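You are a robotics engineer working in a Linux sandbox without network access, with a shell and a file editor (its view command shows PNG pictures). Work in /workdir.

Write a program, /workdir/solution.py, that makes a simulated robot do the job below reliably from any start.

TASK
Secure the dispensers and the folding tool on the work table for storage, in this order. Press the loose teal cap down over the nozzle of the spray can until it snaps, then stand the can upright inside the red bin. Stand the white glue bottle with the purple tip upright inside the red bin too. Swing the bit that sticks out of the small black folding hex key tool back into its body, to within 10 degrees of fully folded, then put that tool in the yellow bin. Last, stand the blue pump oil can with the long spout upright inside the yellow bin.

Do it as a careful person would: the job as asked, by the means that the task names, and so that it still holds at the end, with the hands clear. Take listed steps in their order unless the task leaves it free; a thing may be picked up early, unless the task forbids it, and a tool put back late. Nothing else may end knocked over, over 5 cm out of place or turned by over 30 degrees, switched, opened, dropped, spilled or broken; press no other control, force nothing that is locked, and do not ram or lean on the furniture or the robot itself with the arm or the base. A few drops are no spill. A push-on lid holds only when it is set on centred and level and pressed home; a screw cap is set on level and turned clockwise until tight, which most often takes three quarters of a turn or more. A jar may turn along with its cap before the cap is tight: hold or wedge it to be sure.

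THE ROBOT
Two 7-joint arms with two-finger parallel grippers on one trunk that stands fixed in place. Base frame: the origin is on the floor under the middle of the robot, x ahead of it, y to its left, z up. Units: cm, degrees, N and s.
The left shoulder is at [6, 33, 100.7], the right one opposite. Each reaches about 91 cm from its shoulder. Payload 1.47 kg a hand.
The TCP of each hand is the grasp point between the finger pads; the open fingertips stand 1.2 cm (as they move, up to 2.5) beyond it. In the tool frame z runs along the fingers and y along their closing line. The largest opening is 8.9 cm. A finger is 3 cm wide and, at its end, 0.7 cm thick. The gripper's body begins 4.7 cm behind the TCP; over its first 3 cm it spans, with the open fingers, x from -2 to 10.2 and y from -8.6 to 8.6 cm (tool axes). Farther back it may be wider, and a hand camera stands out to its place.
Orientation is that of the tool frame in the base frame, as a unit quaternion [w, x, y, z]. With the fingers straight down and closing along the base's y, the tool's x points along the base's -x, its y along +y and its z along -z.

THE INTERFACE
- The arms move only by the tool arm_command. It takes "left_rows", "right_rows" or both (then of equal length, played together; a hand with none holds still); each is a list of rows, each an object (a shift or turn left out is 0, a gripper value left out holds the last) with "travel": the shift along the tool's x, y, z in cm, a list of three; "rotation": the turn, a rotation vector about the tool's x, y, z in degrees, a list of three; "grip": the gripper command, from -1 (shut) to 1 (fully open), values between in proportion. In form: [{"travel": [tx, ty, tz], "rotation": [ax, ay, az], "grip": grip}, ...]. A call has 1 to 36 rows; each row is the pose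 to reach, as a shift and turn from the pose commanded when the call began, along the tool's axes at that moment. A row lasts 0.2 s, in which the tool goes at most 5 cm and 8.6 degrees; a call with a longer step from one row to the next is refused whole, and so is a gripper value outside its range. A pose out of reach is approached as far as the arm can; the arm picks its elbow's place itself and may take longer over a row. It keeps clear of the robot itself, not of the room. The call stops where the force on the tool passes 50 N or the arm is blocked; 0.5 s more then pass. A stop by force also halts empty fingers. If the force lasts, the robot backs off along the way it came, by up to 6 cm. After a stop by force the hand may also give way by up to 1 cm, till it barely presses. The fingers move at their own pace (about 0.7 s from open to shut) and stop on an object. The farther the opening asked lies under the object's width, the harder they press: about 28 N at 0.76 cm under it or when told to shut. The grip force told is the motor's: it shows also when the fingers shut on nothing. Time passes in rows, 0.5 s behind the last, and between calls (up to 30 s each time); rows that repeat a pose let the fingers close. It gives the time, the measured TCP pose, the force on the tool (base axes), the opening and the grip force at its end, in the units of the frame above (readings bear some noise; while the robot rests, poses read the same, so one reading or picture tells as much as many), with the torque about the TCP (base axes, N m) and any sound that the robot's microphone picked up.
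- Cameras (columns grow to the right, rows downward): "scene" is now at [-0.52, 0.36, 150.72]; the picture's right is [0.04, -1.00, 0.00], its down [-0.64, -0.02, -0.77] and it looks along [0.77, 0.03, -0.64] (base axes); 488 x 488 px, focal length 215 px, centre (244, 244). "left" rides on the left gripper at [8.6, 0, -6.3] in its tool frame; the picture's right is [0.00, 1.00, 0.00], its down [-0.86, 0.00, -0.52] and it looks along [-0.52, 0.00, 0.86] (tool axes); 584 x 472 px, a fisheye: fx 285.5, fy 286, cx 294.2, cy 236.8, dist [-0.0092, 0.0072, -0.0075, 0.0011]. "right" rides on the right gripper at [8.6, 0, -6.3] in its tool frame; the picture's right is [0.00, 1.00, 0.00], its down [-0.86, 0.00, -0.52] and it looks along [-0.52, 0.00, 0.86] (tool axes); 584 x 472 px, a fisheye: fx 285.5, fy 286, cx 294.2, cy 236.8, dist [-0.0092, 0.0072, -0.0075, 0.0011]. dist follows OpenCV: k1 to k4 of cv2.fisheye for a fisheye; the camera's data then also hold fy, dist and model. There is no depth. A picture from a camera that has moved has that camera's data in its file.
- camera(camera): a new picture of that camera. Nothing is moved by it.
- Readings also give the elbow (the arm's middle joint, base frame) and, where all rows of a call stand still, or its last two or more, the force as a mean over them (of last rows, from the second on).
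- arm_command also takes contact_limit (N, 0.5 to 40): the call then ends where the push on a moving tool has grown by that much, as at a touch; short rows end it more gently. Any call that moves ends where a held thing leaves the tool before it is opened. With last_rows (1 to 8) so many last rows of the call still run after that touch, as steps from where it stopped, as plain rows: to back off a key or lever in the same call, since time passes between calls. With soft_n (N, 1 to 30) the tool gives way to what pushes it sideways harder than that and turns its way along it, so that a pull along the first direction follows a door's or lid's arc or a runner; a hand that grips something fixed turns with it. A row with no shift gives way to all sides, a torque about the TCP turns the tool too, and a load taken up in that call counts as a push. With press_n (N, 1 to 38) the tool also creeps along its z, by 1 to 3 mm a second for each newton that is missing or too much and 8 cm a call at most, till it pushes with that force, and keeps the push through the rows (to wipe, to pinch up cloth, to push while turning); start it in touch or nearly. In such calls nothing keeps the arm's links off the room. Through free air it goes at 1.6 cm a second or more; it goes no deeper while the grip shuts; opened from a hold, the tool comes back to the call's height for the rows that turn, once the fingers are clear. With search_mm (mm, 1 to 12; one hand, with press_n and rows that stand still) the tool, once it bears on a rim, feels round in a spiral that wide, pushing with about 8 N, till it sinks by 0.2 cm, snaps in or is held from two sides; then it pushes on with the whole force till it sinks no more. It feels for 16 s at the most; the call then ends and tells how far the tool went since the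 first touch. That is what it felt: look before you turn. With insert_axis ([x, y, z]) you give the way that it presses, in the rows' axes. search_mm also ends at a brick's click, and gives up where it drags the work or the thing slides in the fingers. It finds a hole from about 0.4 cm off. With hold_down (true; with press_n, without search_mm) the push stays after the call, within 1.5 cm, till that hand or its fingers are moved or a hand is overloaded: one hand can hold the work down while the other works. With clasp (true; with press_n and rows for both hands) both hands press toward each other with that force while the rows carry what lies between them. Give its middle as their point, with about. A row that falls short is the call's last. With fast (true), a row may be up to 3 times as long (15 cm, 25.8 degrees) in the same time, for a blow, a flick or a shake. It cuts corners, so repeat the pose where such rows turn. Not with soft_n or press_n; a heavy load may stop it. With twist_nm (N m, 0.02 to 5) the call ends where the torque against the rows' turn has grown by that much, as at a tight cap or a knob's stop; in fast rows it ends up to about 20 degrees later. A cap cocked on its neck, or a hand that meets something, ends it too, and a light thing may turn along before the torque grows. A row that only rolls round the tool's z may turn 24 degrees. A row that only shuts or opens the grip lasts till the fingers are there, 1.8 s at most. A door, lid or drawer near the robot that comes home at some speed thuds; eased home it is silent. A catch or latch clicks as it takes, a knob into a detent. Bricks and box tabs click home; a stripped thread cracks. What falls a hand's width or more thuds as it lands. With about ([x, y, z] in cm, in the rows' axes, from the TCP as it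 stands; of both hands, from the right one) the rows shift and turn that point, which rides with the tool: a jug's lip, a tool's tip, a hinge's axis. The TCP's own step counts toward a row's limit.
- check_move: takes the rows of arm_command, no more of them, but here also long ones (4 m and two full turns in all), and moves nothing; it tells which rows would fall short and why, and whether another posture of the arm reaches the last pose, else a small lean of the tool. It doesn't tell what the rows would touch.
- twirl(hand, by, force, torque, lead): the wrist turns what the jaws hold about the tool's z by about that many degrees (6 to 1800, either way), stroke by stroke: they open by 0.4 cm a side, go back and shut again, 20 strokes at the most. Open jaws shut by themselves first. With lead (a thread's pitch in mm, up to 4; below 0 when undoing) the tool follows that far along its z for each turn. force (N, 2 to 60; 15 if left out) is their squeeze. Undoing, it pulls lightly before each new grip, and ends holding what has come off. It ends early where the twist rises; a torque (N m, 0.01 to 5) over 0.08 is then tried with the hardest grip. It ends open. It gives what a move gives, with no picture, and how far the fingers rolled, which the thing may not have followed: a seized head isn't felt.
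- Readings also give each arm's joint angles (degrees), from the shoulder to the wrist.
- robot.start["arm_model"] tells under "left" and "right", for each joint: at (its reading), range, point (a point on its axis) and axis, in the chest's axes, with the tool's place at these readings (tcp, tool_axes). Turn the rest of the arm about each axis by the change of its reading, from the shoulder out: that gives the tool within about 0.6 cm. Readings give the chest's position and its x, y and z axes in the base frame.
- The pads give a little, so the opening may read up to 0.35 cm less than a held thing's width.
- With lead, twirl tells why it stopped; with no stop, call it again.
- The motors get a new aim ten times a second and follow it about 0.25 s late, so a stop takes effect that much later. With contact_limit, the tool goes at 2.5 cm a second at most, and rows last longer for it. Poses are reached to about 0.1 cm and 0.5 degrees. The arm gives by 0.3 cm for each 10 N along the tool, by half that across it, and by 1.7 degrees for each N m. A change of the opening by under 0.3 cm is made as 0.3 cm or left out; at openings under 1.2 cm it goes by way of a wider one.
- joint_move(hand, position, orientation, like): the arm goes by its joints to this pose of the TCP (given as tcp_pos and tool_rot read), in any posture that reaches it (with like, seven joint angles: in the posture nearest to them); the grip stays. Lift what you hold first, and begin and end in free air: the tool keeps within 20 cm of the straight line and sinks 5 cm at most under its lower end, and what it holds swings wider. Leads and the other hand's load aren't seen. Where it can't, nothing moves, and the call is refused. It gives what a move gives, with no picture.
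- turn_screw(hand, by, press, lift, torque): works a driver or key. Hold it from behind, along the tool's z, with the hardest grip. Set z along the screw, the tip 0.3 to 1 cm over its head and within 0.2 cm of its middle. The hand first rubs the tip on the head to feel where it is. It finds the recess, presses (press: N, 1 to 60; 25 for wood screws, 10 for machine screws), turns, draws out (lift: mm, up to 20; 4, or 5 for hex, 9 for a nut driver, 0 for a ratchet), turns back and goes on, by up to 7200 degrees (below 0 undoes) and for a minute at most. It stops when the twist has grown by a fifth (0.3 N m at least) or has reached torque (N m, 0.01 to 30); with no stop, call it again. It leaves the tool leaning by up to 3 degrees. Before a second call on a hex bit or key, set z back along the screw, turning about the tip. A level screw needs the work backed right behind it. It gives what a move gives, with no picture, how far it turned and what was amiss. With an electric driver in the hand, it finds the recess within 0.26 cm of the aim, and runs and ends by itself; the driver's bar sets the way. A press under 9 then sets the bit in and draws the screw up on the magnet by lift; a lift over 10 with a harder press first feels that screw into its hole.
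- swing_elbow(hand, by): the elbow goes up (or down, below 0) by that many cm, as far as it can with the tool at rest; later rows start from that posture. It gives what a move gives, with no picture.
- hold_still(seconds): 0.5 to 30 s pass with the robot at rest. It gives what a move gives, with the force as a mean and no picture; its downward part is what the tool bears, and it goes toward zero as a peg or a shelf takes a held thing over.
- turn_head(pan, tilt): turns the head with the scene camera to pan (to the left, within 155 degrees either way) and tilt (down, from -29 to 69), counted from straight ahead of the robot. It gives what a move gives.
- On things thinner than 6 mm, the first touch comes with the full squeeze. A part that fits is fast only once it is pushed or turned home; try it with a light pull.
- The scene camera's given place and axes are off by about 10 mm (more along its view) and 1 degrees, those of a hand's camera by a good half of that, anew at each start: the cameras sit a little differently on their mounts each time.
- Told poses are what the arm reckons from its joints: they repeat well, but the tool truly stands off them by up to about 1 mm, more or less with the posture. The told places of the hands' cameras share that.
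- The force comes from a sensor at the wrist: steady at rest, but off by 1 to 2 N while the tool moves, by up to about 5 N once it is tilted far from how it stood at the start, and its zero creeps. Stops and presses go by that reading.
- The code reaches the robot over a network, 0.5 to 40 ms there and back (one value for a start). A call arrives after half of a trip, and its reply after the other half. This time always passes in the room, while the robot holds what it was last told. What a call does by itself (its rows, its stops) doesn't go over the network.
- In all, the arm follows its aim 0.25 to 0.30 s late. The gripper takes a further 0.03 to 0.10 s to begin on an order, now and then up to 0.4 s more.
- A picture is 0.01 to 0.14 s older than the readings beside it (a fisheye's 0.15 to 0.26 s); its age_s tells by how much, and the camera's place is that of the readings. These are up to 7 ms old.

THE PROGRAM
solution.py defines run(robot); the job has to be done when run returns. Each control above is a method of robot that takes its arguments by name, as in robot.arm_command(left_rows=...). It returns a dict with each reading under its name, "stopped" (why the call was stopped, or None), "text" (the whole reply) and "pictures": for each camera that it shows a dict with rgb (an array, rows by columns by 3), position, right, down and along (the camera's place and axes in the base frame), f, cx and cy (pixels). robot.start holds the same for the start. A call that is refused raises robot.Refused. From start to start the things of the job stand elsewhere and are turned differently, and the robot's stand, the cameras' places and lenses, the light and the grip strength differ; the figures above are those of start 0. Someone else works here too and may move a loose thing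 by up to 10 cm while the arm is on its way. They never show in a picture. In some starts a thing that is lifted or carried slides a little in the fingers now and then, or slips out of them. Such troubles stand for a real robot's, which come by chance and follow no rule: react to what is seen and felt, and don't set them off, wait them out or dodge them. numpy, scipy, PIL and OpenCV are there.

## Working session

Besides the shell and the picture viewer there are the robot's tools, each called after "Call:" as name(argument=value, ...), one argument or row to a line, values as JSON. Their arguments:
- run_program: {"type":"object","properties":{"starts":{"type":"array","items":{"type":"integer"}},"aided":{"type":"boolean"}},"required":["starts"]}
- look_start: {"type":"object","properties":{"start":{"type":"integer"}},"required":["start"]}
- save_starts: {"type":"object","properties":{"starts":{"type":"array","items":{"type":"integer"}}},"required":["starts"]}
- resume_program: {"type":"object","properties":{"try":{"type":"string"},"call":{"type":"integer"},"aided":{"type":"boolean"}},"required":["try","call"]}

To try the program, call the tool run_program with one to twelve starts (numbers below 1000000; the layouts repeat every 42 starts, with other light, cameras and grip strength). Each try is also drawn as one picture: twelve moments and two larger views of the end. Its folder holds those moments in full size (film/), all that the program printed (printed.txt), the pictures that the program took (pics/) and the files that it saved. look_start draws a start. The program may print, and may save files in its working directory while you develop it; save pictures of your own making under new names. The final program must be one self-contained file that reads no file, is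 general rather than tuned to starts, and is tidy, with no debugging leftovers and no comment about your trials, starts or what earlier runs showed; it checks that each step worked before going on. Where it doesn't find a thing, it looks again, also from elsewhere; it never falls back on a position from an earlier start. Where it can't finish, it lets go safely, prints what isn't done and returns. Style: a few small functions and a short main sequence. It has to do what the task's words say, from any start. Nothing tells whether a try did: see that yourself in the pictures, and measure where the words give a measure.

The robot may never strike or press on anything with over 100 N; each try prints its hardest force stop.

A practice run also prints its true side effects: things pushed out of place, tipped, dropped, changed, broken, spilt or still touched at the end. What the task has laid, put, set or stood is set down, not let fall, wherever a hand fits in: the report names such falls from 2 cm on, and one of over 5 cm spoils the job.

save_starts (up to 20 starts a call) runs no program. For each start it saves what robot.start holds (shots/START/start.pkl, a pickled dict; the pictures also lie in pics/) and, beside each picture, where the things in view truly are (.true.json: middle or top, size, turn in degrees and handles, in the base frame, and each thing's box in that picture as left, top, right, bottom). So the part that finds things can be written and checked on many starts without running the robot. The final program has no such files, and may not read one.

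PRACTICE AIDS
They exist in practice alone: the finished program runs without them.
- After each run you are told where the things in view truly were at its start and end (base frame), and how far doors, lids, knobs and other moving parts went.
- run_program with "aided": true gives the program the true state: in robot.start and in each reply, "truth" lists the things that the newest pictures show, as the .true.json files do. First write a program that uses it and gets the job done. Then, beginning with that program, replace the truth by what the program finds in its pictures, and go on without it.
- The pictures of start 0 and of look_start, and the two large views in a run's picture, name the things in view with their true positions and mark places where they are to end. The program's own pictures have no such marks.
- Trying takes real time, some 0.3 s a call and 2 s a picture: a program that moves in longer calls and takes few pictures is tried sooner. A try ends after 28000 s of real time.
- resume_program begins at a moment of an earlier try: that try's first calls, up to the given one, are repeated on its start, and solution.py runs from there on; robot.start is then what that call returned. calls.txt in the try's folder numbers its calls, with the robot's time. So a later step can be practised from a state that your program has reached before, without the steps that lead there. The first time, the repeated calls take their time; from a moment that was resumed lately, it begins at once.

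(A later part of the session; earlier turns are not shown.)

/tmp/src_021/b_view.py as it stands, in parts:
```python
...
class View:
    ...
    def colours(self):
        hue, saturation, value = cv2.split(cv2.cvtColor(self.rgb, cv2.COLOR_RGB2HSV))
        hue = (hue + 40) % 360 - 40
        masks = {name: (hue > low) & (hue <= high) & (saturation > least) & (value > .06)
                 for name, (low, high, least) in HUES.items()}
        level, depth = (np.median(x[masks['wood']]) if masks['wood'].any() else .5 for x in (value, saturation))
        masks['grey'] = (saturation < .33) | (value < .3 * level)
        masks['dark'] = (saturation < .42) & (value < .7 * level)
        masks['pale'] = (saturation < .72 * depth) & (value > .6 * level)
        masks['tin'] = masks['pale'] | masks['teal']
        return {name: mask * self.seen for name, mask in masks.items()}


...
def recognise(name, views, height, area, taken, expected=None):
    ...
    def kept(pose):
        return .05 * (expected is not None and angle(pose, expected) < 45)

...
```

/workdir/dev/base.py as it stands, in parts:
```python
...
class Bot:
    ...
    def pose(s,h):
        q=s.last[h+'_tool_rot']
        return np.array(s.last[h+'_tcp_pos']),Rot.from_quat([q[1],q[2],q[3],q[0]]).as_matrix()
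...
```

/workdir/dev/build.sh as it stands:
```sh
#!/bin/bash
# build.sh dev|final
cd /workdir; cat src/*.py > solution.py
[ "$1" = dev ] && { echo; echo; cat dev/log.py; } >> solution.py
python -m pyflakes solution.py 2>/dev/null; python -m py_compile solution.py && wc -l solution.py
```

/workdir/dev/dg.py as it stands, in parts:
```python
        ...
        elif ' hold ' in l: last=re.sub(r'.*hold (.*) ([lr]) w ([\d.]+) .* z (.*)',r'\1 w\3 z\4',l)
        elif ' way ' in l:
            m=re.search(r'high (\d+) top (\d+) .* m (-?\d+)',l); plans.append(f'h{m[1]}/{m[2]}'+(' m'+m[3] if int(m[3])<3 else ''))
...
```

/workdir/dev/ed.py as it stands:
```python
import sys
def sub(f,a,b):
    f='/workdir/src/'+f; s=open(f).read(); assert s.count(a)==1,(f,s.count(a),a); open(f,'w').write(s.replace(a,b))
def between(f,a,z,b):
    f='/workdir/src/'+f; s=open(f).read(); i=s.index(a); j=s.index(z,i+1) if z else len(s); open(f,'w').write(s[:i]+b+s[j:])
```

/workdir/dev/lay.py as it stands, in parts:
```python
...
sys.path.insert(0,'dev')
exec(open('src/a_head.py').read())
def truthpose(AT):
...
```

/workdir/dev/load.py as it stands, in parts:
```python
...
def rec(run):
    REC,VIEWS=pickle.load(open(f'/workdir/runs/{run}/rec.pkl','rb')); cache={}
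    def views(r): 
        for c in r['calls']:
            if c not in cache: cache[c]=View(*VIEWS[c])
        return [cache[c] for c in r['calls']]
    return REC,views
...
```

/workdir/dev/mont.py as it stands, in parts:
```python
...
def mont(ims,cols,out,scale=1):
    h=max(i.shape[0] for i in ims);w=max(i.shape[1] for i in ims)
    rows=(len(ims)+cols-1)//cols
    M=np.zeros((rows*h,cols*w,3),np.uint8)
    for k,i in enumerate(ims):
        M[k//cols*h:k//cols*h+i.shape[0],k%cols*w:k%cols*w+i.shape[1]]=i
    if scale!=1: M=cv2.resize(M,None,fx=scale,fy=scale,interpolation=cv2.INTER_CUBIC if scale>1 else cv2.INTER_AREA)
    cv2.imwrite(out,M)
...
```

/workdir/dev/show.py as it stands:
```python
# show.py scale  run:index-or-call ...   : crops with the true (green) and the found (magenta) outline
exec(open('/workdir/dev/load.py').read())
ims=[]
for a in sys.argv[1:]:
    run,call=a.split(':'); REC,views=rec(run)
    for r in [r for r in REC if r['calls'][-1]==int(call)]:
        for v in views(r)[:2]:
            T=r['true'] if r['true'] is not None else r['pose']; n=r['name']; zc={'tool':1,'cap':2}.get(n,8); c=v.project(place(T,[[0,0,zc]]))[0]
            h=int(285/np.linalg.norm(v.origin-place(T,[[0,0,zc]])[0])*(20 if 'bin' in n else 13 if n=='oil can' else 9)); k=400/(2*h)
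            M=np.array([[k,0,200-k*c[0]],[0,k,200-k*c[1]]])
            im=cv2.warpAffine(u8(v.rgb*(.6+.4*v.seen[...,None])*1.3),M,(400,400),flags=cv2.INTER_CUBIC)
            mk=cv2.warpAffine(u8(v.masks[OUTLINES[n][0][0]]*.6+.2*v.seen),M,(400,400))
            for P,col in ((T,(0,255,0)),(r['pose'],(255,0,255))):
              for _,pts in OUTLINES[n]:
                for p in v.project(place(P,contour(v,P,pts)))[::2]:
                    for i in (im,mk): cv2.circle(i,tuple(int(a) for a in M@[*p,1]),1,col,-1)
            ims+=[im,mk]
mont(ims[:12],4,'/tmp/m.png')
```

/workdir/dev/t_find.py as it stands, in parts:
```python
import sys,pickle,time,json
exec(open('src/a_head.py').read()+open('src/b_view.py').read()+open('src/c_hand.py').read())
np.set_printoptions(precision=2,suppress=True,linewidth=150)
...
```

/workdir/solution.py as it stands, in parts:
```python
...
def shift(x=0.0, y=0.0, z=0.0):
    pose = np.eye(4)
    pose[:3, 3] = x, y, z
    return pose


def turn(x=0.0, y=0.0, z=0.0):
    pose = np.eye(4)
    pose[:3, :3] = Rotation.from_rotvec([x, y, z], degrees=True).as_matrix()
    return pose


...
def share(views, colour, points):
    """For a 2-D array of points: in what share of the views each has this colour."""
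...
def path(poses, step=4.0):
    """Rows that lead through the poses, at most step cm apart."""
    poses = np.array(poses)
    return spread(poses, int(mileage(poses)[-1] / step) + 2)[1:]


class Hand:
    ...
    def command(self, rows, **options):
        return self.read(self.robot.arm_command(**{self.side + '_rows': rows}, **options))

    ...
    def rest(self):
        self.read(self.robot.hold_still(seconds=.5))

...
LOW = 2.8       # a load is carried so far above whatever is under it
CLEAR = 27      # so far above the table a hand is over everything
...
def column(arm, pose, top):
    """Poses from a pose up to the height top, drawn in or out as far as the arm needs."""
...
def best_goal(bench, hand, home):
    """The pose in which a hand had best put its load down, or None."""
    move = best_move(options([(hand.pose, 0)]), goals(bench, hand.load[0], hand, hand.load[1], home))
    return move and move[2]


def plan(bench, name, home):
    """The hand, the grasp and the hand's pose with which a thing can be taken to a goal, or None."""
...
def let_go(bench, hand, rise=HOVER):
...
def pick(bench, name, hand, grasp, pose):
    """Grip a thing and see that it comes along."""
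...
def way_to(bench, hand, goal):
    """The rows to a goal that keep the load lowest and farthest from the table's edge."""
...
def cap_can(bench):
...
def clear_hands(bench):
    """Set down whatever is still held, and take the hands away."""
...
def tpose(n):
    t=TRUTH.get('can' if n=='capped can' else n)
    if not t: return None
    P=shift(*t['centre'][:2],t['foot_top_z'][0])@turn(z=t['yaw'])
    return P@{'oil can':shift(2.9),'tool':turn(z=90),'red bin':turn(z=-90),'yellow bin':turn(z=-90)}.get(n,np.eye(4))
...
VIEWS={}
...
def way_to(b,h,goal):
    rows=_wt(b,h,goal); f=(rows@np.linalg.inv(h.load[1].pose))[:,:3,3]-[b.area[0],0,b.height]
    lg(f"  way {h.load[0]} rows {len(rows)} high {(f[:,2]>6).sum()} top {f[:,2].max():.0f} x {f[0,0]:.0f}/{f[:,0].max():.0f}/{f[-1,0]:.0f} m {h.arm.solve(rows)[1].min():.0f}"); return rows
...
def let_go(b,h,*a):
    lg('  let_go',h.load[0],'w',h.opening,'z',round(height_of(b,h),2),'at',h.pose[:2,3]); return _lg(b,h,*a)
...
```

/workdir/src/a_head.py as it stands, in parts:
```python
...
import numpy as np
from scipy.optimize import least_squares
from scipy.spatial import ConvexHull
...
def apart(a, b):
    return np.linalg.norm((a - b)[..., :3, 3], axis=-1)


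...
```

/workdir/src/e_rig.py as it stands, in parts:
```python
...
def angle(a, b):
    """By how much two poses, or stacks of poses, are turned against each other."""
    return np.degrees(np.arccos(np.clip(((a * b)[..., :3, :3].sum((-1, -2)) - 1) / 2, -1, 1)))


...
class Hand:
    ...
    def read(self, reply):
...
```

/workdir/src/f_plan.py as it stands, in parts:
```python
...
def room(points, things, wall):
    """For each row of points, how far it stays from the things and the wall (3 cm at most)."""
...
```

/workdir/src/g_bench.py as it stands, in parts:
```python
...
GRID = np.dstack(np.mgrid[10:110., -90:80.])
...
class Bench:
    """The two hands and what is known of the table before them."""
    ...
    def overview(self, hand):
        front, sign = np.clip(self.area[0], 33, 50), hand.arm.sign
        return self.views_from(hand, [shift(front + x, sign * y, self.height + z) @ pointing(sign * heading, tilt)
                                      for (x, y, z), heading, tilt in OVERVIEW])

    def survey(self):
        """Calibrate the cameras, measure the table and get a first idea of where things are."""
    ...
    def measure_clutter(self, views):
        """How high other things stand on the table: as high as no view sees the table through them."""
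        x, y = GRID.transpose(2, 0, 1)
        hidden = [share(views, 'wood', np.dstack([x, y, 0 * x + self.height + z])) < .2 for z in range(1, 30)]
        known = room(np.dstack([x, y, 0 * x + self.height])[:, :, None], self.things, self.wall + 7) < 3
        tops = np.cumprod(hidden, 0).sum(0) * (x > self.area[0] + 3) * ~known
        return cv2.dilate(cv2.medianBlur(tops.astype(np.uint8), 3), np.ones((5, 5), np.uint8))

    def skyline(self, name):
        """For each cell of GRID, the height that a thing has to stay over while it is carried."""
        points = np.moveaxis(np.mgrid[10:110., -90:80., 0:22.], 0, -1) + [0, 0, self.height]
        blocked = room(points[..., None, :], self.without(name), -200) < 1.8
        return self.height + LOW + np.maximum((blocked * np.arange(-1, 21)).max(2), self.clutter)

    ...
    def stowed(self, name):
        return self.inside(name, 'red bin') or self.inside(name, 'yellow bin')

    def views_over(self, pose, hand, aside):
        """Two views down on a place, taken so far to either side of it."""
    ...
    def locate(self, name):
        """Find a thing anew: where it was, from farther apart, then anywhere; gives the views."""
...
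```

```bash
cd /workdir; python dev/dg.py 022 | cut -c1-420 | awk '!s[$0]++' | head -120
```

```text
== 022_start1
[43 50s] height 71.6 area [46. 101. -74. 70.] free 306 
[61 74s] see cap n1 q 0.42 [52.05 18.22 71.6 ] moved 0.2 err [0.05 0.22]
[141 186s] see red bin n1 q 0.00 [60.6 -5.11 71.6 ] face 0.00/0.00 yaw 12 moved 10.7 err [5.1 9.19] 4.0
[144 191s] see red bin n2 q 0.58 [55.87 -14.38 71.6 ] face 0.05/0.00 yaw 8 moved 0.3 err [0.37 -0.08] 0.1Traceback (most recent call last):
  File "/workdir/dev/dg.py", line 15, in <module>
    m=re.search(r'high (\d+) top (\d+) .* m (-?\d+)',l); plans.append(f'h{m[1]}/{m[2]}'+(' m'+m[3] if int(m[3])<3 else ''))
                                                                          ~^^^
TypeError: 'NoneType' object is not subscriptable
```

```bash
cd /workdir; sed -i "s/elif ' way ' in l:/elif '] way ' in l:/" dev/dg.py; python dev/dg.py 022 | cut -c1-520 | grep -v 'see .* n1' | head -150
```

```text
== 022_start1
[43 50s] height 71.6 area [46. 101. -74. 70.] free 306 
[144 191s] see red bin n2 q 0.58 [55.87 -14.38 71.6 ] face 0.05/0.00 yaw 8 moved 0.3 err [0.37 -0.08] 0.1
[177 241s] !! refused joint_move it found no way there; nothing moved
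[178 248s] !! arm_command stopped in row 35 (left hand): the held thing left the tool; thud
[179 249s] let_go tool w 0.0 z 30.48 at [62.02 12. ]
[193 264s] see tool n2 q 0.48 [76.59 21.56 71.6 ] face 0.02/0.05 yaw 180 moved 18.7 err [-15.81 23.06] 66.0 ttilt 1
[199 270s] see tool n2 q 0.45 [43.5 2.71 71.6 ] face 0.16/0.02 yaw -89 moved 20.2 err [-48.9 4.21] 156.6 ttilt 1
[250 340s] make_room (2s)
[280 381s] make_room (3s)
[309 419s] make_room (3s)
[338 454s] make_room (3s)
[367 494s] make_room (3s)
[396 532s] make_room (3s)
[425 568s] make_room (3s)
[454 609s] make_room (3s)
[483 647s] make_room (3s)
[484 650s] real 1197
   cap l[0] 2.5; ^5.92; h11/19; =6.54 z13.06; capped can r[0] 3.0; ^6.61; h15/24; =6.61 z0.43; glue r[0] 2.1; ^4.13; h14/26; h9/26; =4.13 z1.11; tool l[1] 3.0; ^4.09; tool NONE; tool > NONE; oil can > r[1] 3.0; ^0.88; h15/24; =0.88 z0.48; tool NONE; tool > NONE; oil can > l[0] 3.0; ^0.88; =0.88 z-0.05; tool NONE; tool > NONE; oil can > l[0] 3.0; ^0.88; =0.88 z0.02; tool NONE; tool > NONE; oil can > l[0] 3.0; ^0.88; =0.94 z2.55; tool NONE; tool > NONE; oil can > l[0] 3.0; ^0.88; =0.88 z-0.01; tool NONE; tool > NONE;
== 022_start12
[43 51s] height 71.57 area [50. 105. -71. 70.] free 304 
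[191 289s] fold True bit 0.0 keys [0.1, 0.1, 0.1, 0.1, 0.1] depth [2.1 2.35 2.62] (2s)
[262 398s] real 700
   cap l[1] 1.2; ^5.89; h9/19; =6.51 z13.07; capped can r[0] 3.0; ^6.55; h16/28; =6.55 z0.4; glue r[0] 3.0; ^4.13; h16/28; =4.13 z0.39; tool l[5] 3.0; ^4.1; h23/33; =4.1 z0.53; oil can NONE; oil can > r[1] 3.0; ^0.9; h18/28; =0.9 z0.01; oil can l[1] 3.0; ^0.9; h19/32; =0.9 z0.49
== 022_start13
[43 47s] height 71.47 area [30. 85. -68. 70.] free 333 
[194 287s] fold True bit 0.0 keys [0.1, 0.1, 0.1, 0.1, 0.0] depth [1.86 2.03 2.18] (2s)
[268 398s] real 683
   cap l[0] 2.5; ^5.96; h12/19; =6.59 z13.1; capped can l[0] 3.0; ^6.59; h16/25; =6.59 z0.43; glue r[2] 2.5; ^3.23; h13/25; h9/25; =3.23 z0.37; tool l[5] 3.0; ^4.12; h20/33; h13/33; =4.07 z0.55; oil can NONE; oil can > r[1] 3.0; ^0.88; h9/16; =0.88 z0.06; oil can l[0] 3.0; ^0.88; h21/32; =0.88 z1.1
== 022_start15
[43 50s] height 71.51 area [50. 105. -69. 70.] free 290 
[112 148s] !! text left hand out of reach, approached as far as the arm can: row 10 (row 10: the arm is stretched; short by 1.9 cm and 0.0 degrees)
[179 257s] !! refused joint_move it found no way there; nothing moved
[197 303s] !! refused joint_move it found no way there; nothing moved
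[198 310s] fold True bit 0.0 keys [0.1, 0.1, 0.1, 0.0, 0.1] depth [1.96 2.25 2.42] (2s)
[248 383s] see oil can n2 q 0.68 [65.89 14.9 71.51] face 0.11/0.03 yaw -1 tilt 1 moved 1.2 err [-0.31 0.1 ] -0.7
[269 419s] real 695
   cap l[0] 3.0; ^5.92; h11/20; h3/19; =6.51 z13.03; capped can l[1] 3.0; ^6.59; h17/28 m-99; =6.59 z0.39; glue r[2] 3.0; ^3.19; h15/28; =3.19 z0.48; tool l[1] 3.0; ^4.12; h21/32; =4.12 z0.62; oil can NONE; oil can > r[2] 3.0; ^0.88; h14/16; =0.88 z0.17; oil can l[1] 3.0; ^0.88; h20/32; =0.88 z0.43
== 022_start16
[43 50s] height 71.53 area [45. 100. -75. 70.] free 323 
[67 86s] !! arm_command stopped in row 7 (left hand): the held thing left the tool; thud
[68 87s] let_go cap w 0.0 z 18.84 at [61.46 7.72]
[82 104s] see cap n2 q 0.78 [58.48 13.92 71.53] moved 6.9 err [0.08 0.12]
[168 223s] !! arm_command stopped in row 4 (right hand): the held thing left the tool;
[169 224s] let_go glue w 0.0 z 15.31 at [55.35 -30.5 ]
[183 238s] see glue n2 q 0.30 [56.83 -40.88 71.53] face 0.41/0.41 yaw 87 moved 10.5 err [0.43 1.32] -110.9 ttilt 90
[189 243s] see glue n2 q 0.08 [53.64 -30.03 71.53] face -0.10/-0.10 yaw 165 moved 1.8 err [-2.76 12.17] -33.1 ttilt 90
[222 280s] real 489
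   cap l[0] 3.0; ^5.82; h10/19; cap l[3] 2.3; ^5.92; h9/19; =6.59 z13.1; capped can r[0] 3.0; ^6.56; h16/29; =6.53 z0.78; glue r[9] 1.9; ^2.88; h17/30
== 022_start2
[43 50s] height 71.54 area [50. 105. -70.2 70. ] free 297 
[74 94s] make_room (1s)
[172 230s] !! text right hand out of reach, approached as far as the arm can: row 10 (row 10: the arm is stretched; short by 2.1 cm and 0.0 degrees)
[205 291s] !! arm_command stopped in row 5 (left hand): the held thing left the tool;
[206 292s] let_go tool w 0.0 z 16.88 at [68.39 20.26]
[220 307s] see tool n2 q 0.83 [67.24 21.98 71.54] face 0.61/0.02 yaw -68 moved 1.4 err [0.14 -0.02] -1.8 ttilt 1
[247 374s] fold True bit 1.4 keys [5.7, 5.5, 5.5, 9.1, 0.3] depth [1.96 2.24 2.56] (2s)
[252 380s] see yellow bin n2 q 0.43 [59.9 38.48 71.54] face 0.18/0.00 yaw -162 moved 0.3 err [-0.2 -0.12] -0.3
[255 384s] see yellow bin n3 q 0.56 [59.9 38.52 71.54] face 0.29/0.00 yaw -162 moved 0.3 err [-0.2 -0.08] 0.1
[314 477s] !! text left hand out of reach, approached as far as the arm can: row 14 (row 14: the arm is stretched; short by 3.3 cm and 2.0 degrees)
[326 512s] real 862
   cap NONE; cap > NONE; can > l[0] 2.3; ^6.52; h0/6; =6.52 z0.0; cap l[2] 0.9; ^5.88; h10/19; =6.52 z13.1; capped can l[0] 2.9; ^6.52; h15/24; =6.52 z0.42; glue r[2] 3.0; ^3.25; h14/25 m-99; =3.25 z0.36; tool l[1] 3.0; ^4.12; tool l[1] 2.7; ^4.12; h12/32; h10/33; h13/33; =4.09 z0.7; oil can NONE; oil can > r[5] 3.0; ^0.84; h19/24; =0.84 z0.45; oil can l[0] 3.0; ^0.87; h20/32 m-99; =0.87 z0.5
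== 022_start6
[43 45s] height 71.5 area [30. 85. -56. 70.] free 332 
[192 271s] fold True bit 0.0 keys [0.1, 0.1, 0.1, 0.1, 0.1] depth [2. 2.18 2.39] (2s)
[204 292s] see tool n2 q 0.60 [28.81 38.13 71.9 ] face 0.00/0.01 yaw 91 moved 20.8 err [-15.59 -13.97] -12.1 ttilt 1
[216 304s] see tool n2 q 0.36 [28.43 36.92 71.9 ] face 0.01/0.05 yaw 90 moved 1.3 err [-15.97 -15.18] -12.9 ttilt 1
[235 334s] make_room (2s)
[248 347s] see tool n2 q 0.36 [28.42 37.81 71.9 ] face 0.08/0.00 yaw -90 moved 0.9 err [-15.98 -14.29] 167.1 ttilt 1
[266 376s] make_room (3s)
[279 391s] see tool n2 q 0.37 [28.41 37.34 71.9 ] face 0.03/0.01 yaw -90 moved 0.5 err [-15.99 -14.76] 166.8 ttilt 1
[297 418s] make_room (3s)
[310 432s] see tool n2 q 0.38 [28.43 37.6 71.9 ] face 0.01/0.01 yaw -91 moved 0.3 err [-15.97 -14.5 ] 166.5 ttilt 1
[328 459s] make_room (3s)
[341 474s] see tool n2 q 0.38 [28.41 37.33 71.9 ] face 0.02/0.01 yaw -90 moved 0.3 err [-15.99 -14.77] 166.5 ttilt 1
[359 502s] make_room (3s)
[372 515s] see tool n2 q 0.38 [28.43 37.61 71.9 ] face 0.02/0.01 yaw -90 moved 0.3 err [-15.97 -14.49] 167.0 ttilt 1
[390 543s] make_room (3s)
[403 556s] see tool n2 q 0.39 [28.41 37.33 71.9 ] face 0.02/0.01 yaw -91 moved 0.3 err [-15.99 -14.77] 166.5 ttilt 1
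[421 583s] make_room (3s)
[434 597s] see tool n2 q 0.38 [28.43 37.61 71.9 ] face 0.01/0.01 yaw -90 moved 0.3 err [-15.97 -14.49] 166.8 ttilt 1
[452 624s] make_room (3s)
[465 638s] see tool n2 q 0.38 [28.41 37.49 71.9 ] face 0.01/0.01 yaw -90 moved 0.1 err [-15.99 -14.61] 166.9 ttilt 1
[483 666s] make_room (3s)
[484 669s] real 1182
   cap l[2] 3.0; ^5.85; h10/19; =6.5 z13.03; capped can l[0] 3.0; ^6.57; h11/24; h8/24; =6.57 z0.42; glue r[0] 1.7; ^4.1; h15/25; =4.1 z0.44; tool l[4] 3.0; ^4.1; h23/33; =4.07 z0.97; tool NONE; tool > NONE; oil can > r[3] 3.0; ^0.87; h17/25; =0.87 z0.1; tool NONE; tool > NONE; oil can > r[0] 2.8; ^0.87; =0.87 z0.05; tool NONE; tool > NONE; oil can > r[0] 2.9; ^0.87; =0.87 z0.01; tool NONE; tool > NONE; oil can > r[0] 3.0; ^0.87; =0.87 z0.01; tool NONE; tool > NONE; oil can > r[0] 2.8; ^0.87; =0.87 z-0.0; tool NONE
== 022_start7
[43 50s] height 71.59 area [55. 110. -72. 70.] free 250 
[74 94s] make_room (1s)
[99 124s] see can n2 q 0.18 [68.1 15.54 71.59] moved 7.7 err [4.1 6.64]
[145 192s] !! text left hand out of reach, approached as far as the arm can: row 9 (row 9: the arm is stretched; short by 1.1 cm and 0.0 degrees)
[229 349s] fold True bit 0.8 keys [0.0, 0.0, 0.0, 0.0, 0.0] depth [2.07 2.29 2.72] (2s)
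[279 420s] see oil can n2 q 0.75 [71.21 9.58 71.6 ] face 0.90/0.07 yaw -151 tilt 1 moved 1.3 err [0.12 0.13] -1.1
[300 456s] real 778
   cap NONE; cap > NONE; can > l[0] 3.0; ^6.6; h0/3; =6.6 z-0.01; cap l[3] 1.1; ^5.97; h11/20; h6/28; h9/28; =6.47 z13.27; capped can l[1] 3.0; ^6.57; h16/29 m-99; =6.57 z0.38; glue r[3] 3.0; ^3.23; h17/29; =3.23 z0.44; tool l[0] 2.7; ^4.09; h25/33; =4.09 z1.23; oil can NONE; oil can > r[5] 3.0; ^0.82; h19/26; =0.82 z1.08; oil can l[4] 3.0; ^0.89; h18/32; =0.89 z0.43
```

```bash
cd /workdir; grep -A3 'set_down True.* w 5.0\|let_go tool' runs/022_start6/log.txt | head; grep 'see tool' runs/022_start6/log.txt | head -6 | cut -c1-150;  grep 'see tool' runs/022_start1/log.txt | head -9 | cut -c1-150; python dev/show.py 022_start6:204 022_start2:$(grep 'see tool n2' runs/022_start2/log.txt | tail -1 | sed -E 's/\[([0-9]+).*/\1/') 022_start12:$(grep 'see tool n2' runs/022_start12/log.txt | tail -1 | sed -E 's/\[([0-9]+).*/\1/')
```

```text
[196 283s]   let_go tool w 4.07 z 0.19 at [44.41 51.64]
[198 287s] set_down True l [44.31 51.65 98.54] w 5.13 F [ 0.   0.2 -0.5] q [ -10   -8  -20  122    7   68 -110] (0s)
[198 287s] put_home True (1s)
[204 292s]   see tool n2 q 0.60 [28.81 38.13 71.9 ] face 0.00/0.01 yaw 91 tilt 0 moved 20.8 err [-15.59 -13.97] -12.1 ttilt 1
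[43 45s]   see tool n10 q 0.87 [46.1  18.84 71.5 ] face 0.37/0.02 yaw 176 tilt 0  err [-0.    0.24] 1.6 ttilt 1
[165 206s]   see tool n2 q 0.80 [46.19 18.79 71.5 ] face 1.07/0.04 yaw 176 tilt 0 moved 0.1 err [0.09 0.19] 1.6 ttilt 1
[170 217s]   see tool n1 q 0.64 [45.98 18.6  71.5 ] face 0.60/0.03 yaw 174 tilt 0 moved 0.3 err [-0.12 -0.  ] 0.1 ttilt 1
[204 292s]   see tool n2 q 0.60 [28.81 38.13 71.9 ] face 0.00/0.01 yaw 91 tilt 0 moved 20.8 err [-15.59 -13.97] -12.1 ttilt 1
[216 304s]   see tool n2 q 0.36 [28.43 36.92 71.9 ] face 0.01/0.05 yaw 90 tilt 0 moved 1.3 err [-15.97 -15.18] -12.9 ttilt 1
[248 347s]   see tool n2 q 0.36 [28.42 37.81 71.9 ] face 0.08/0.00 yaw -90 tilt 0 moved 0.9 err [-15.98 -14.29] 167.1 ttilt 1
[43 50s]   see tool n10 q 0.81 [65.12 10.93 71.6 ] face 0.68/0.03 yaw 68 tilt 0  err [0.02 0.23] 0.9 ttilt 1
[167 218s]   see tool n2 q 0.82 [65.06 11.1  71.6 ] face 0.92/0.03 yaw 64 tilt 0 moved 0.2 err [-0.04  0.4 ] -2.5 ttilt 1
[172 231s]   see tool n1 q 0.70 [65.12 10.69 71.6 ] face 0.95/0.05 yaw 67 tilt 0 moved 0.4 err [ 0.02 -0.01] -0.1 ttilt 1
[193 264s]   see tool n2 q 0.48 [76.59 21.56 71.6 ] face 0.02/0.05 yaw 180 tilt 0 moved 18.7 err [-15.81  23.06] 66.0 ttilt 1
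[199 270s]   see tool n2 q 0.45 [43.5   2.71 71.6 ] face 0.16/0.02 yaw -89 tilt 0 moved 20.2 err [-48.9    4.21] 156.6 ttilt 1
[231 308s]   see tool n10 q 0.87 [92.36 -1.43 71.6 ] face 0.23/0.03 yaw 111 tilt 0 moved 31.6 err [-0.04  0.07] -2.8 ttilt 1
[263 354s]   see tool n2 q 0.83 [92.32 -1.55 71.6 ] face 0.81/0.09 yaw 117 tilt 0 moved 0.1 err [-0.08 -0.05] 2.7 ttilt 1
[292 394s]   see tool n2 q 0.78 [92.27 -1.6  71.6 ] face 1.25/0.07 yaw 116 tilt 0 moved 0.1 err [-0.13 -0.1 ] 2.2 ttilt 1
[321 432s]   see tool n2 q 0.80 [92.26 -1.59 71.6 ] face 1.18/0.08 yaw 117 tilt 0 moved 0.0 err [-0.14 -0.09] 2.9 ttilt 1
```

View /tmp/m.png

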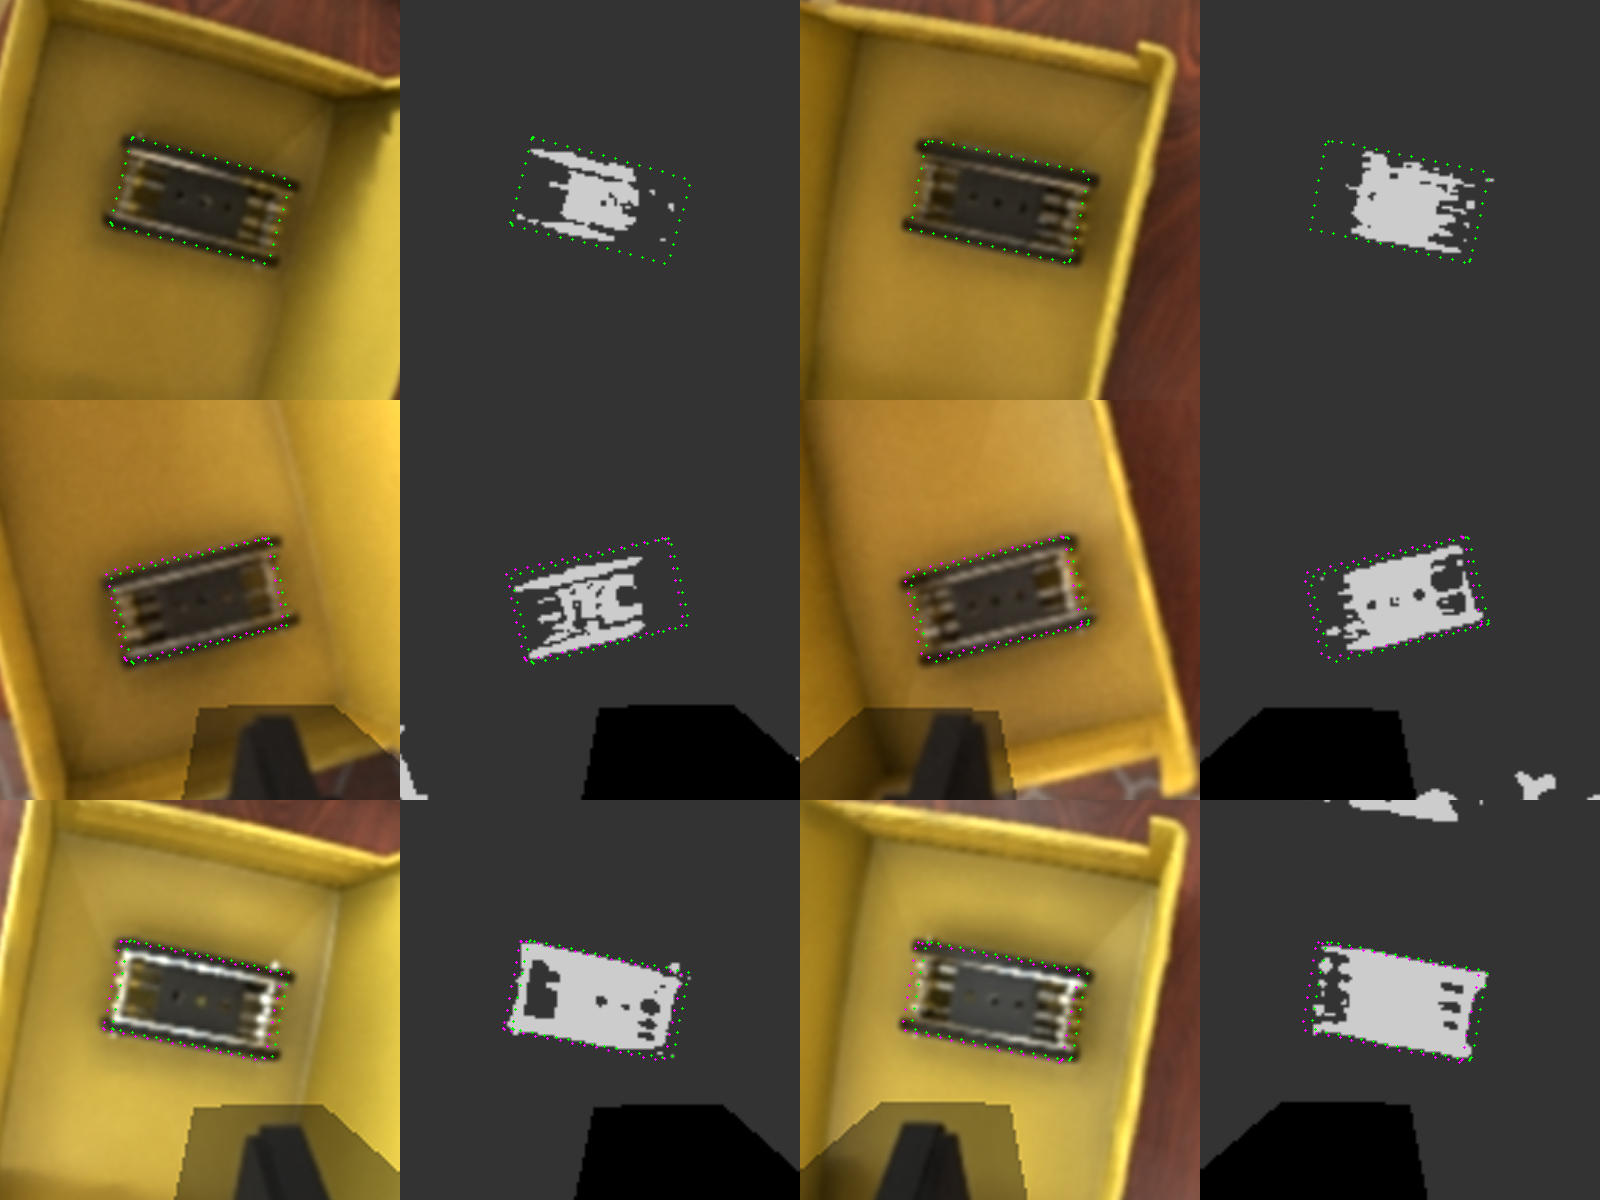

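```bash
cd /workdir; cat > /tmp/e4.py <<'E'
exec(open('/workdir/dev/ed.py').read())
sub('b_view.py','''        masks['grey'] = (saturation < .33) | (value < .3 * level)
        masks['dark'] = (saturation < .42) & (value < .7 * level)
''','''        in_bin, tint, light = (cv2.medianBlur(np.uint8(255 * x), 91) / 255
                               for x in (masks['yellow'], saturation, value))
        tinted = (in_bin > 0) & ((value < .58 * light) | (saturation < .72 * tint))
        masks['grey'] = (saturation < .33) | (value < .3 * level) | tinted
        masks['dark'] = (saturation < .42) & (value < .7 * level) | tinted & (value < light)
''')
sub('b_view.py','''        return .05 * (expected is not None and angle(pose, expected) < 45)''','''        return 0 if expected is None else .05 * (angle(pose, expected) < 45) + .1 * (apart(pose, expected) < 2)''')
sub('g_bench.py','''        known = room(np.dstack([x, y, 0 * x + self.height])[:, :, None], self.things, self.wall + 7) < 3
''','''        feet = np.dstack([x, y, 0 * x + self.height])[:, :, None]
        known = binary_fill_holes(room(feet, self.things, -200) < 3) | (y < self.area[2] + 3)
''')
sub('a_head.py','from scipy.optimize','from scipy.ndimage import binary_fill_holes\nfrom scipy.optimize')
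E
python /tmp/e4.py; python dev/t_rec.py tool 022_start{6,2,12,13,15,7} 019_start{3,4,5,8,10,11} | cut -c1-260; cat > dev/t_map.py <<'E'
exec(open('/workdir/dev/load.py').read())
class R: start=pickle.load(open('/workdir/shots/1/start.pkl','rb'))
ims=[]
for run in sys.argv[1:]:
    REC,views=rec(run); r=REC[0]; V=views(r); b=Bench(R); b.height=r['height']; b.area=r['area']; b.things={r['name']:r['pose'] for r in REC[:7]}
    b.clutter=b.measure_clutter(V)
    ims.append(cv2.resize(cv2.applyColorMap(((b.skyline(None)-b.height)/30*255).clip(0,255).astype(np.uint8),cv2.COLORMAP_JET)[::-1,::-1][5:85],None,fx=2.3,fy=2.3,interpolation=cv2.INTER_NEAREST))
mont(ims,3,'/tmp/m.png')
E
python dev/t_map.py 022_start{1,2,6,7,12,13,15,16} 019_start5
```

```text
022_start6 tool n10 0.2/2 q0.87 | n2 0.2/2 q0.80 | n1 0.1/0 q0.64 | n2 0.0/-0 q0.85 | n2 22.0/-13 q0.36 <<< | n2 21.4/167 q0.36 <<< | n2 21.8/167 q0.37 <<< | n2 21.6/166 q0.38 <<< | n2 21.8/167 q0.38 <<< | n2 21.6/167 q0.38 <<< | n2 21.8/166 q0.39 <<< | n2 21.
022_start2 tool n10 0.3/-1 q0.86 | n2 0.2/-1 q0.83 | n1 0.1/-2 q0.62 | n2 0.1/-2 q0.83 | n1 0.4/-1 q0.69 | n2 0.1/0 q0.86
022_start12 tool n10 0.4/-1 q0.90 | n2 0.2/-0 q0.82 | n1 0.2/1 q0.45 | n2 0.2/-0 q0.82
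022_start13 tool n10 0.2/-1 q0.87 | n2 0.0/1 q0.82 | n1 0.3/-0 q0.72 | n2 0.1/0 q0.84
022_start15 tool n10 0.3/2 q0.89 | n2 0.3/1 q0.85 | n1 0.2/-0 q0.67 | n2 0.3/-0 q0.87
022_start7 tool n10 0.2/-1 q0.88 | n2 0.2/-0 q0.85 | n1 0.3/0 q0.63 | n2 0.4/0 q0.77
019_start3 tool n10 0.0/-4 q0.85 | n2 0.1/0 q0.87 | n1 0.2/-1 q0.71 | n2 0.3/-0 q0.83
019_start4 tool n10 0.3/-1 q0.84 | n2 0.1/-1 q0.81 | n1 0.1/0 q0.63 | n2 0.1/-0 q0.85
019_start5 tool n10 0.1/-1 q0.70 | n2 0.2/-1 q0.86 | n1 0.5/0 q0.66 | n2 0.5/0 q0.77
019_start8 tool n10 0.2/0 q0.77 | n2 0.2/-1 q0.83 | n1 0.1/-0 q0.70 | n2 0.2/-1 q0.83
019_start10 tool n10 0.2/0 q0.88 | n2 0.2/-0 q0.86 | n1 0.1/-0 q0.69 | n2 0.1/-1 q0.85
019_start11 tool n10 0.3/0 q0.70 | n2 0.5/1 q0.86 | n1 0.2/0 q0.66 | n2 0.6/1 q0.80
```

View /tmp/m.png

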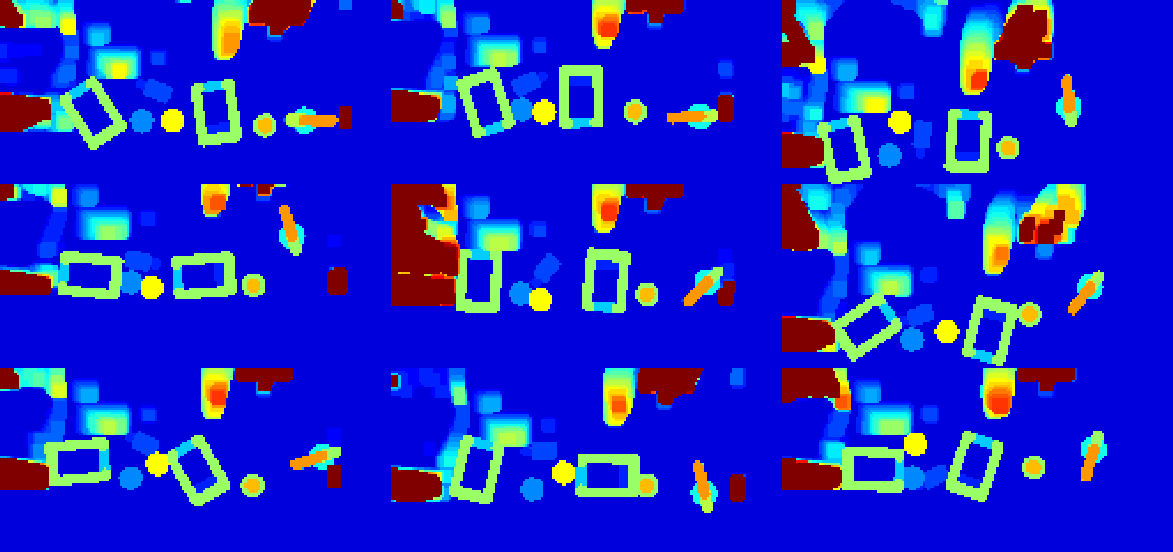

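```bash
cd /workdir; cat > /tmp/e5.py <<'E'
exec(open('/workdir/dev/ed.py').read())
between('g_bench.py','    def measure_clutter(','    def skyline(','''    def measure_clutter(self, views):
        """How high other things stand among the job's: as high as no view sees the table through them."""
        x, y = GRID.transpose(2, 0, 1)
        feet, span = np.dstack([x, y, 0 * x + self.height]), [pose[1, 3] for pose in self.things.values()]
        hidden = [share(views, 'wood', feet + [0, 0, z]) < .2 for z in range(1, 30)]
        known = binary_fill_holes(room(feet[:, :, None], self.things, -200) < 3)
        among = (x > self.area[0] + 3) & (y > min(span)) & (y < max(span)) & ~known
        tops = cv2.medianBlur(np.uint8(np.cumprod(hidden, 0).sum(0) * among), 3)
        return cv2.dilate(tops, np.ones((5, 5), np.uint8))

''')
E
python /tmp/e5.py; cat > dev/drop.py <<'E'


# experiment: let things go on the way and record how they land
def _drop(b,name,rng):
    key='can' if name=='capped can' else name
    b.locate(name)
    direct=plan(b,name,True); found=direct or plan(b,name,False)
    if not found: print(name,'no plan'); return False
    h,g=found[:2]; pick(b,name,*found); goal=best_goal(b,h,bool(direct))
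    if name=='tool' and rng.random()<.6:
        rows=path([h.pose,*column(h.arm,h.pose,b.height+CLEAR)]); rows=np.concatenate([rows,path([rows[-1],rows[-1]@turn(y=rng.uniform(-40,40))@turn(x=rng.uniform(-40,40))])])
    else: rows=way_to(b,h,shift(z=LOW)@goal)
    z=(rows@np.linalg.inv(g.pose))[:,2,3]-b.height; hi=np.flatnonzero(z>6)
    k=rng.choice(hi) if len(hi) else len(rows)//2
    steps=np.linalg.inv(h.pose)@rows[:k+3]; tw=Rotation.from_matrix(steps[:,:3,:3]).as_rotvec(degrees=True)
    R=[{'travel':p[:3,3].tolist(),'rotation':t.tolist()} for p,t in zip(steps,tw)]; R[k]['grip']=min(1,(g.width+1.5)/8.89*2-1)
    h.command(R[:36]); at=(rows[k]@np.linalg.inv(g.pose))[:3,3]; let_go(b,h); h.robot.hold_still(seconds=2)
    TRUTH.pop(key,None); TRUTH.pop('cap',None); P=b.things[name]; hand=b.hands[int(P[1,3]<-2)]
    V=b.views_over(P,hand,6); hand.rest(); t=TRUTH.get(key)
    if t is None: b.overview(hand); hand.rest(); t=TRUTH.get(key)
    s=f"{name} k{k}/{len(rows)} from z{z[k]:.0f} x{at[0]-b.area[0]:.0f}"
    if t is None or t['centre'][2]<60: print(s,'FLOOR'); del b.things[name]; return False
    c=np.array(t['centre']); T=shift(*c[:2],b.height); d=np.hypot(*(c-at)[:2])
    if d>6: hand=b.hands[int(c[1]<-2)]; V=b.views_over(T,hand,6); hand.rest(); t=TRUTH.get(key)
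    b.things[name]=tpose(name) if t['tilt']<10 else T
    print(s,f"-> d{d:.0f} x{c[0]-b.area[0]:.0f} tilt {t['tilt']} zc {c[2]-b.height:.1f}",'BIN' if b.stowed(name) else '',('cap',TRUTH.get('cap',{}).get('centre'),TRUTH.get('cap',{}).get('tilt')) if name=='capped can' else '')
    REC.append(dict(name=name,drop=True,calls=[v.call for v in V],height=b.height,front=b.area[0],truth=dict(TRUTH),t=t,true=None,things=dict(b.things)))
    for v in V: VIEWS[v.call]=(v.args[0],v.mount,*v.args[2:])
    return t['tilt']<10 and (name!='capped can' or abs(TRUTH.get('cap',{'centre':[0,0,0]})['centre'][2]-b.height-15.4)<1)
def _run(robot):
    b=Bench(robot); b.survey(); rng=np.random.default_rng(int(abs(b.things['glue'][1,3])*1000))
    for name in ('glue','oil can','tool','cap','capped can'):
        try:
            if name=='cap' and rng.random()<.4: continue
            if name=='capped can': cap_can(b)
            for _ in range(2):
                if not _drop(b,name,rng):
                    if name=='cap': return
                    break
        except Trouble as e: print(name,'trouble',e); clear_hands(b)
E
dev/build.sh dev; cat dev/drop.py >> solution.py
```

```text
1371 solution.py
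```

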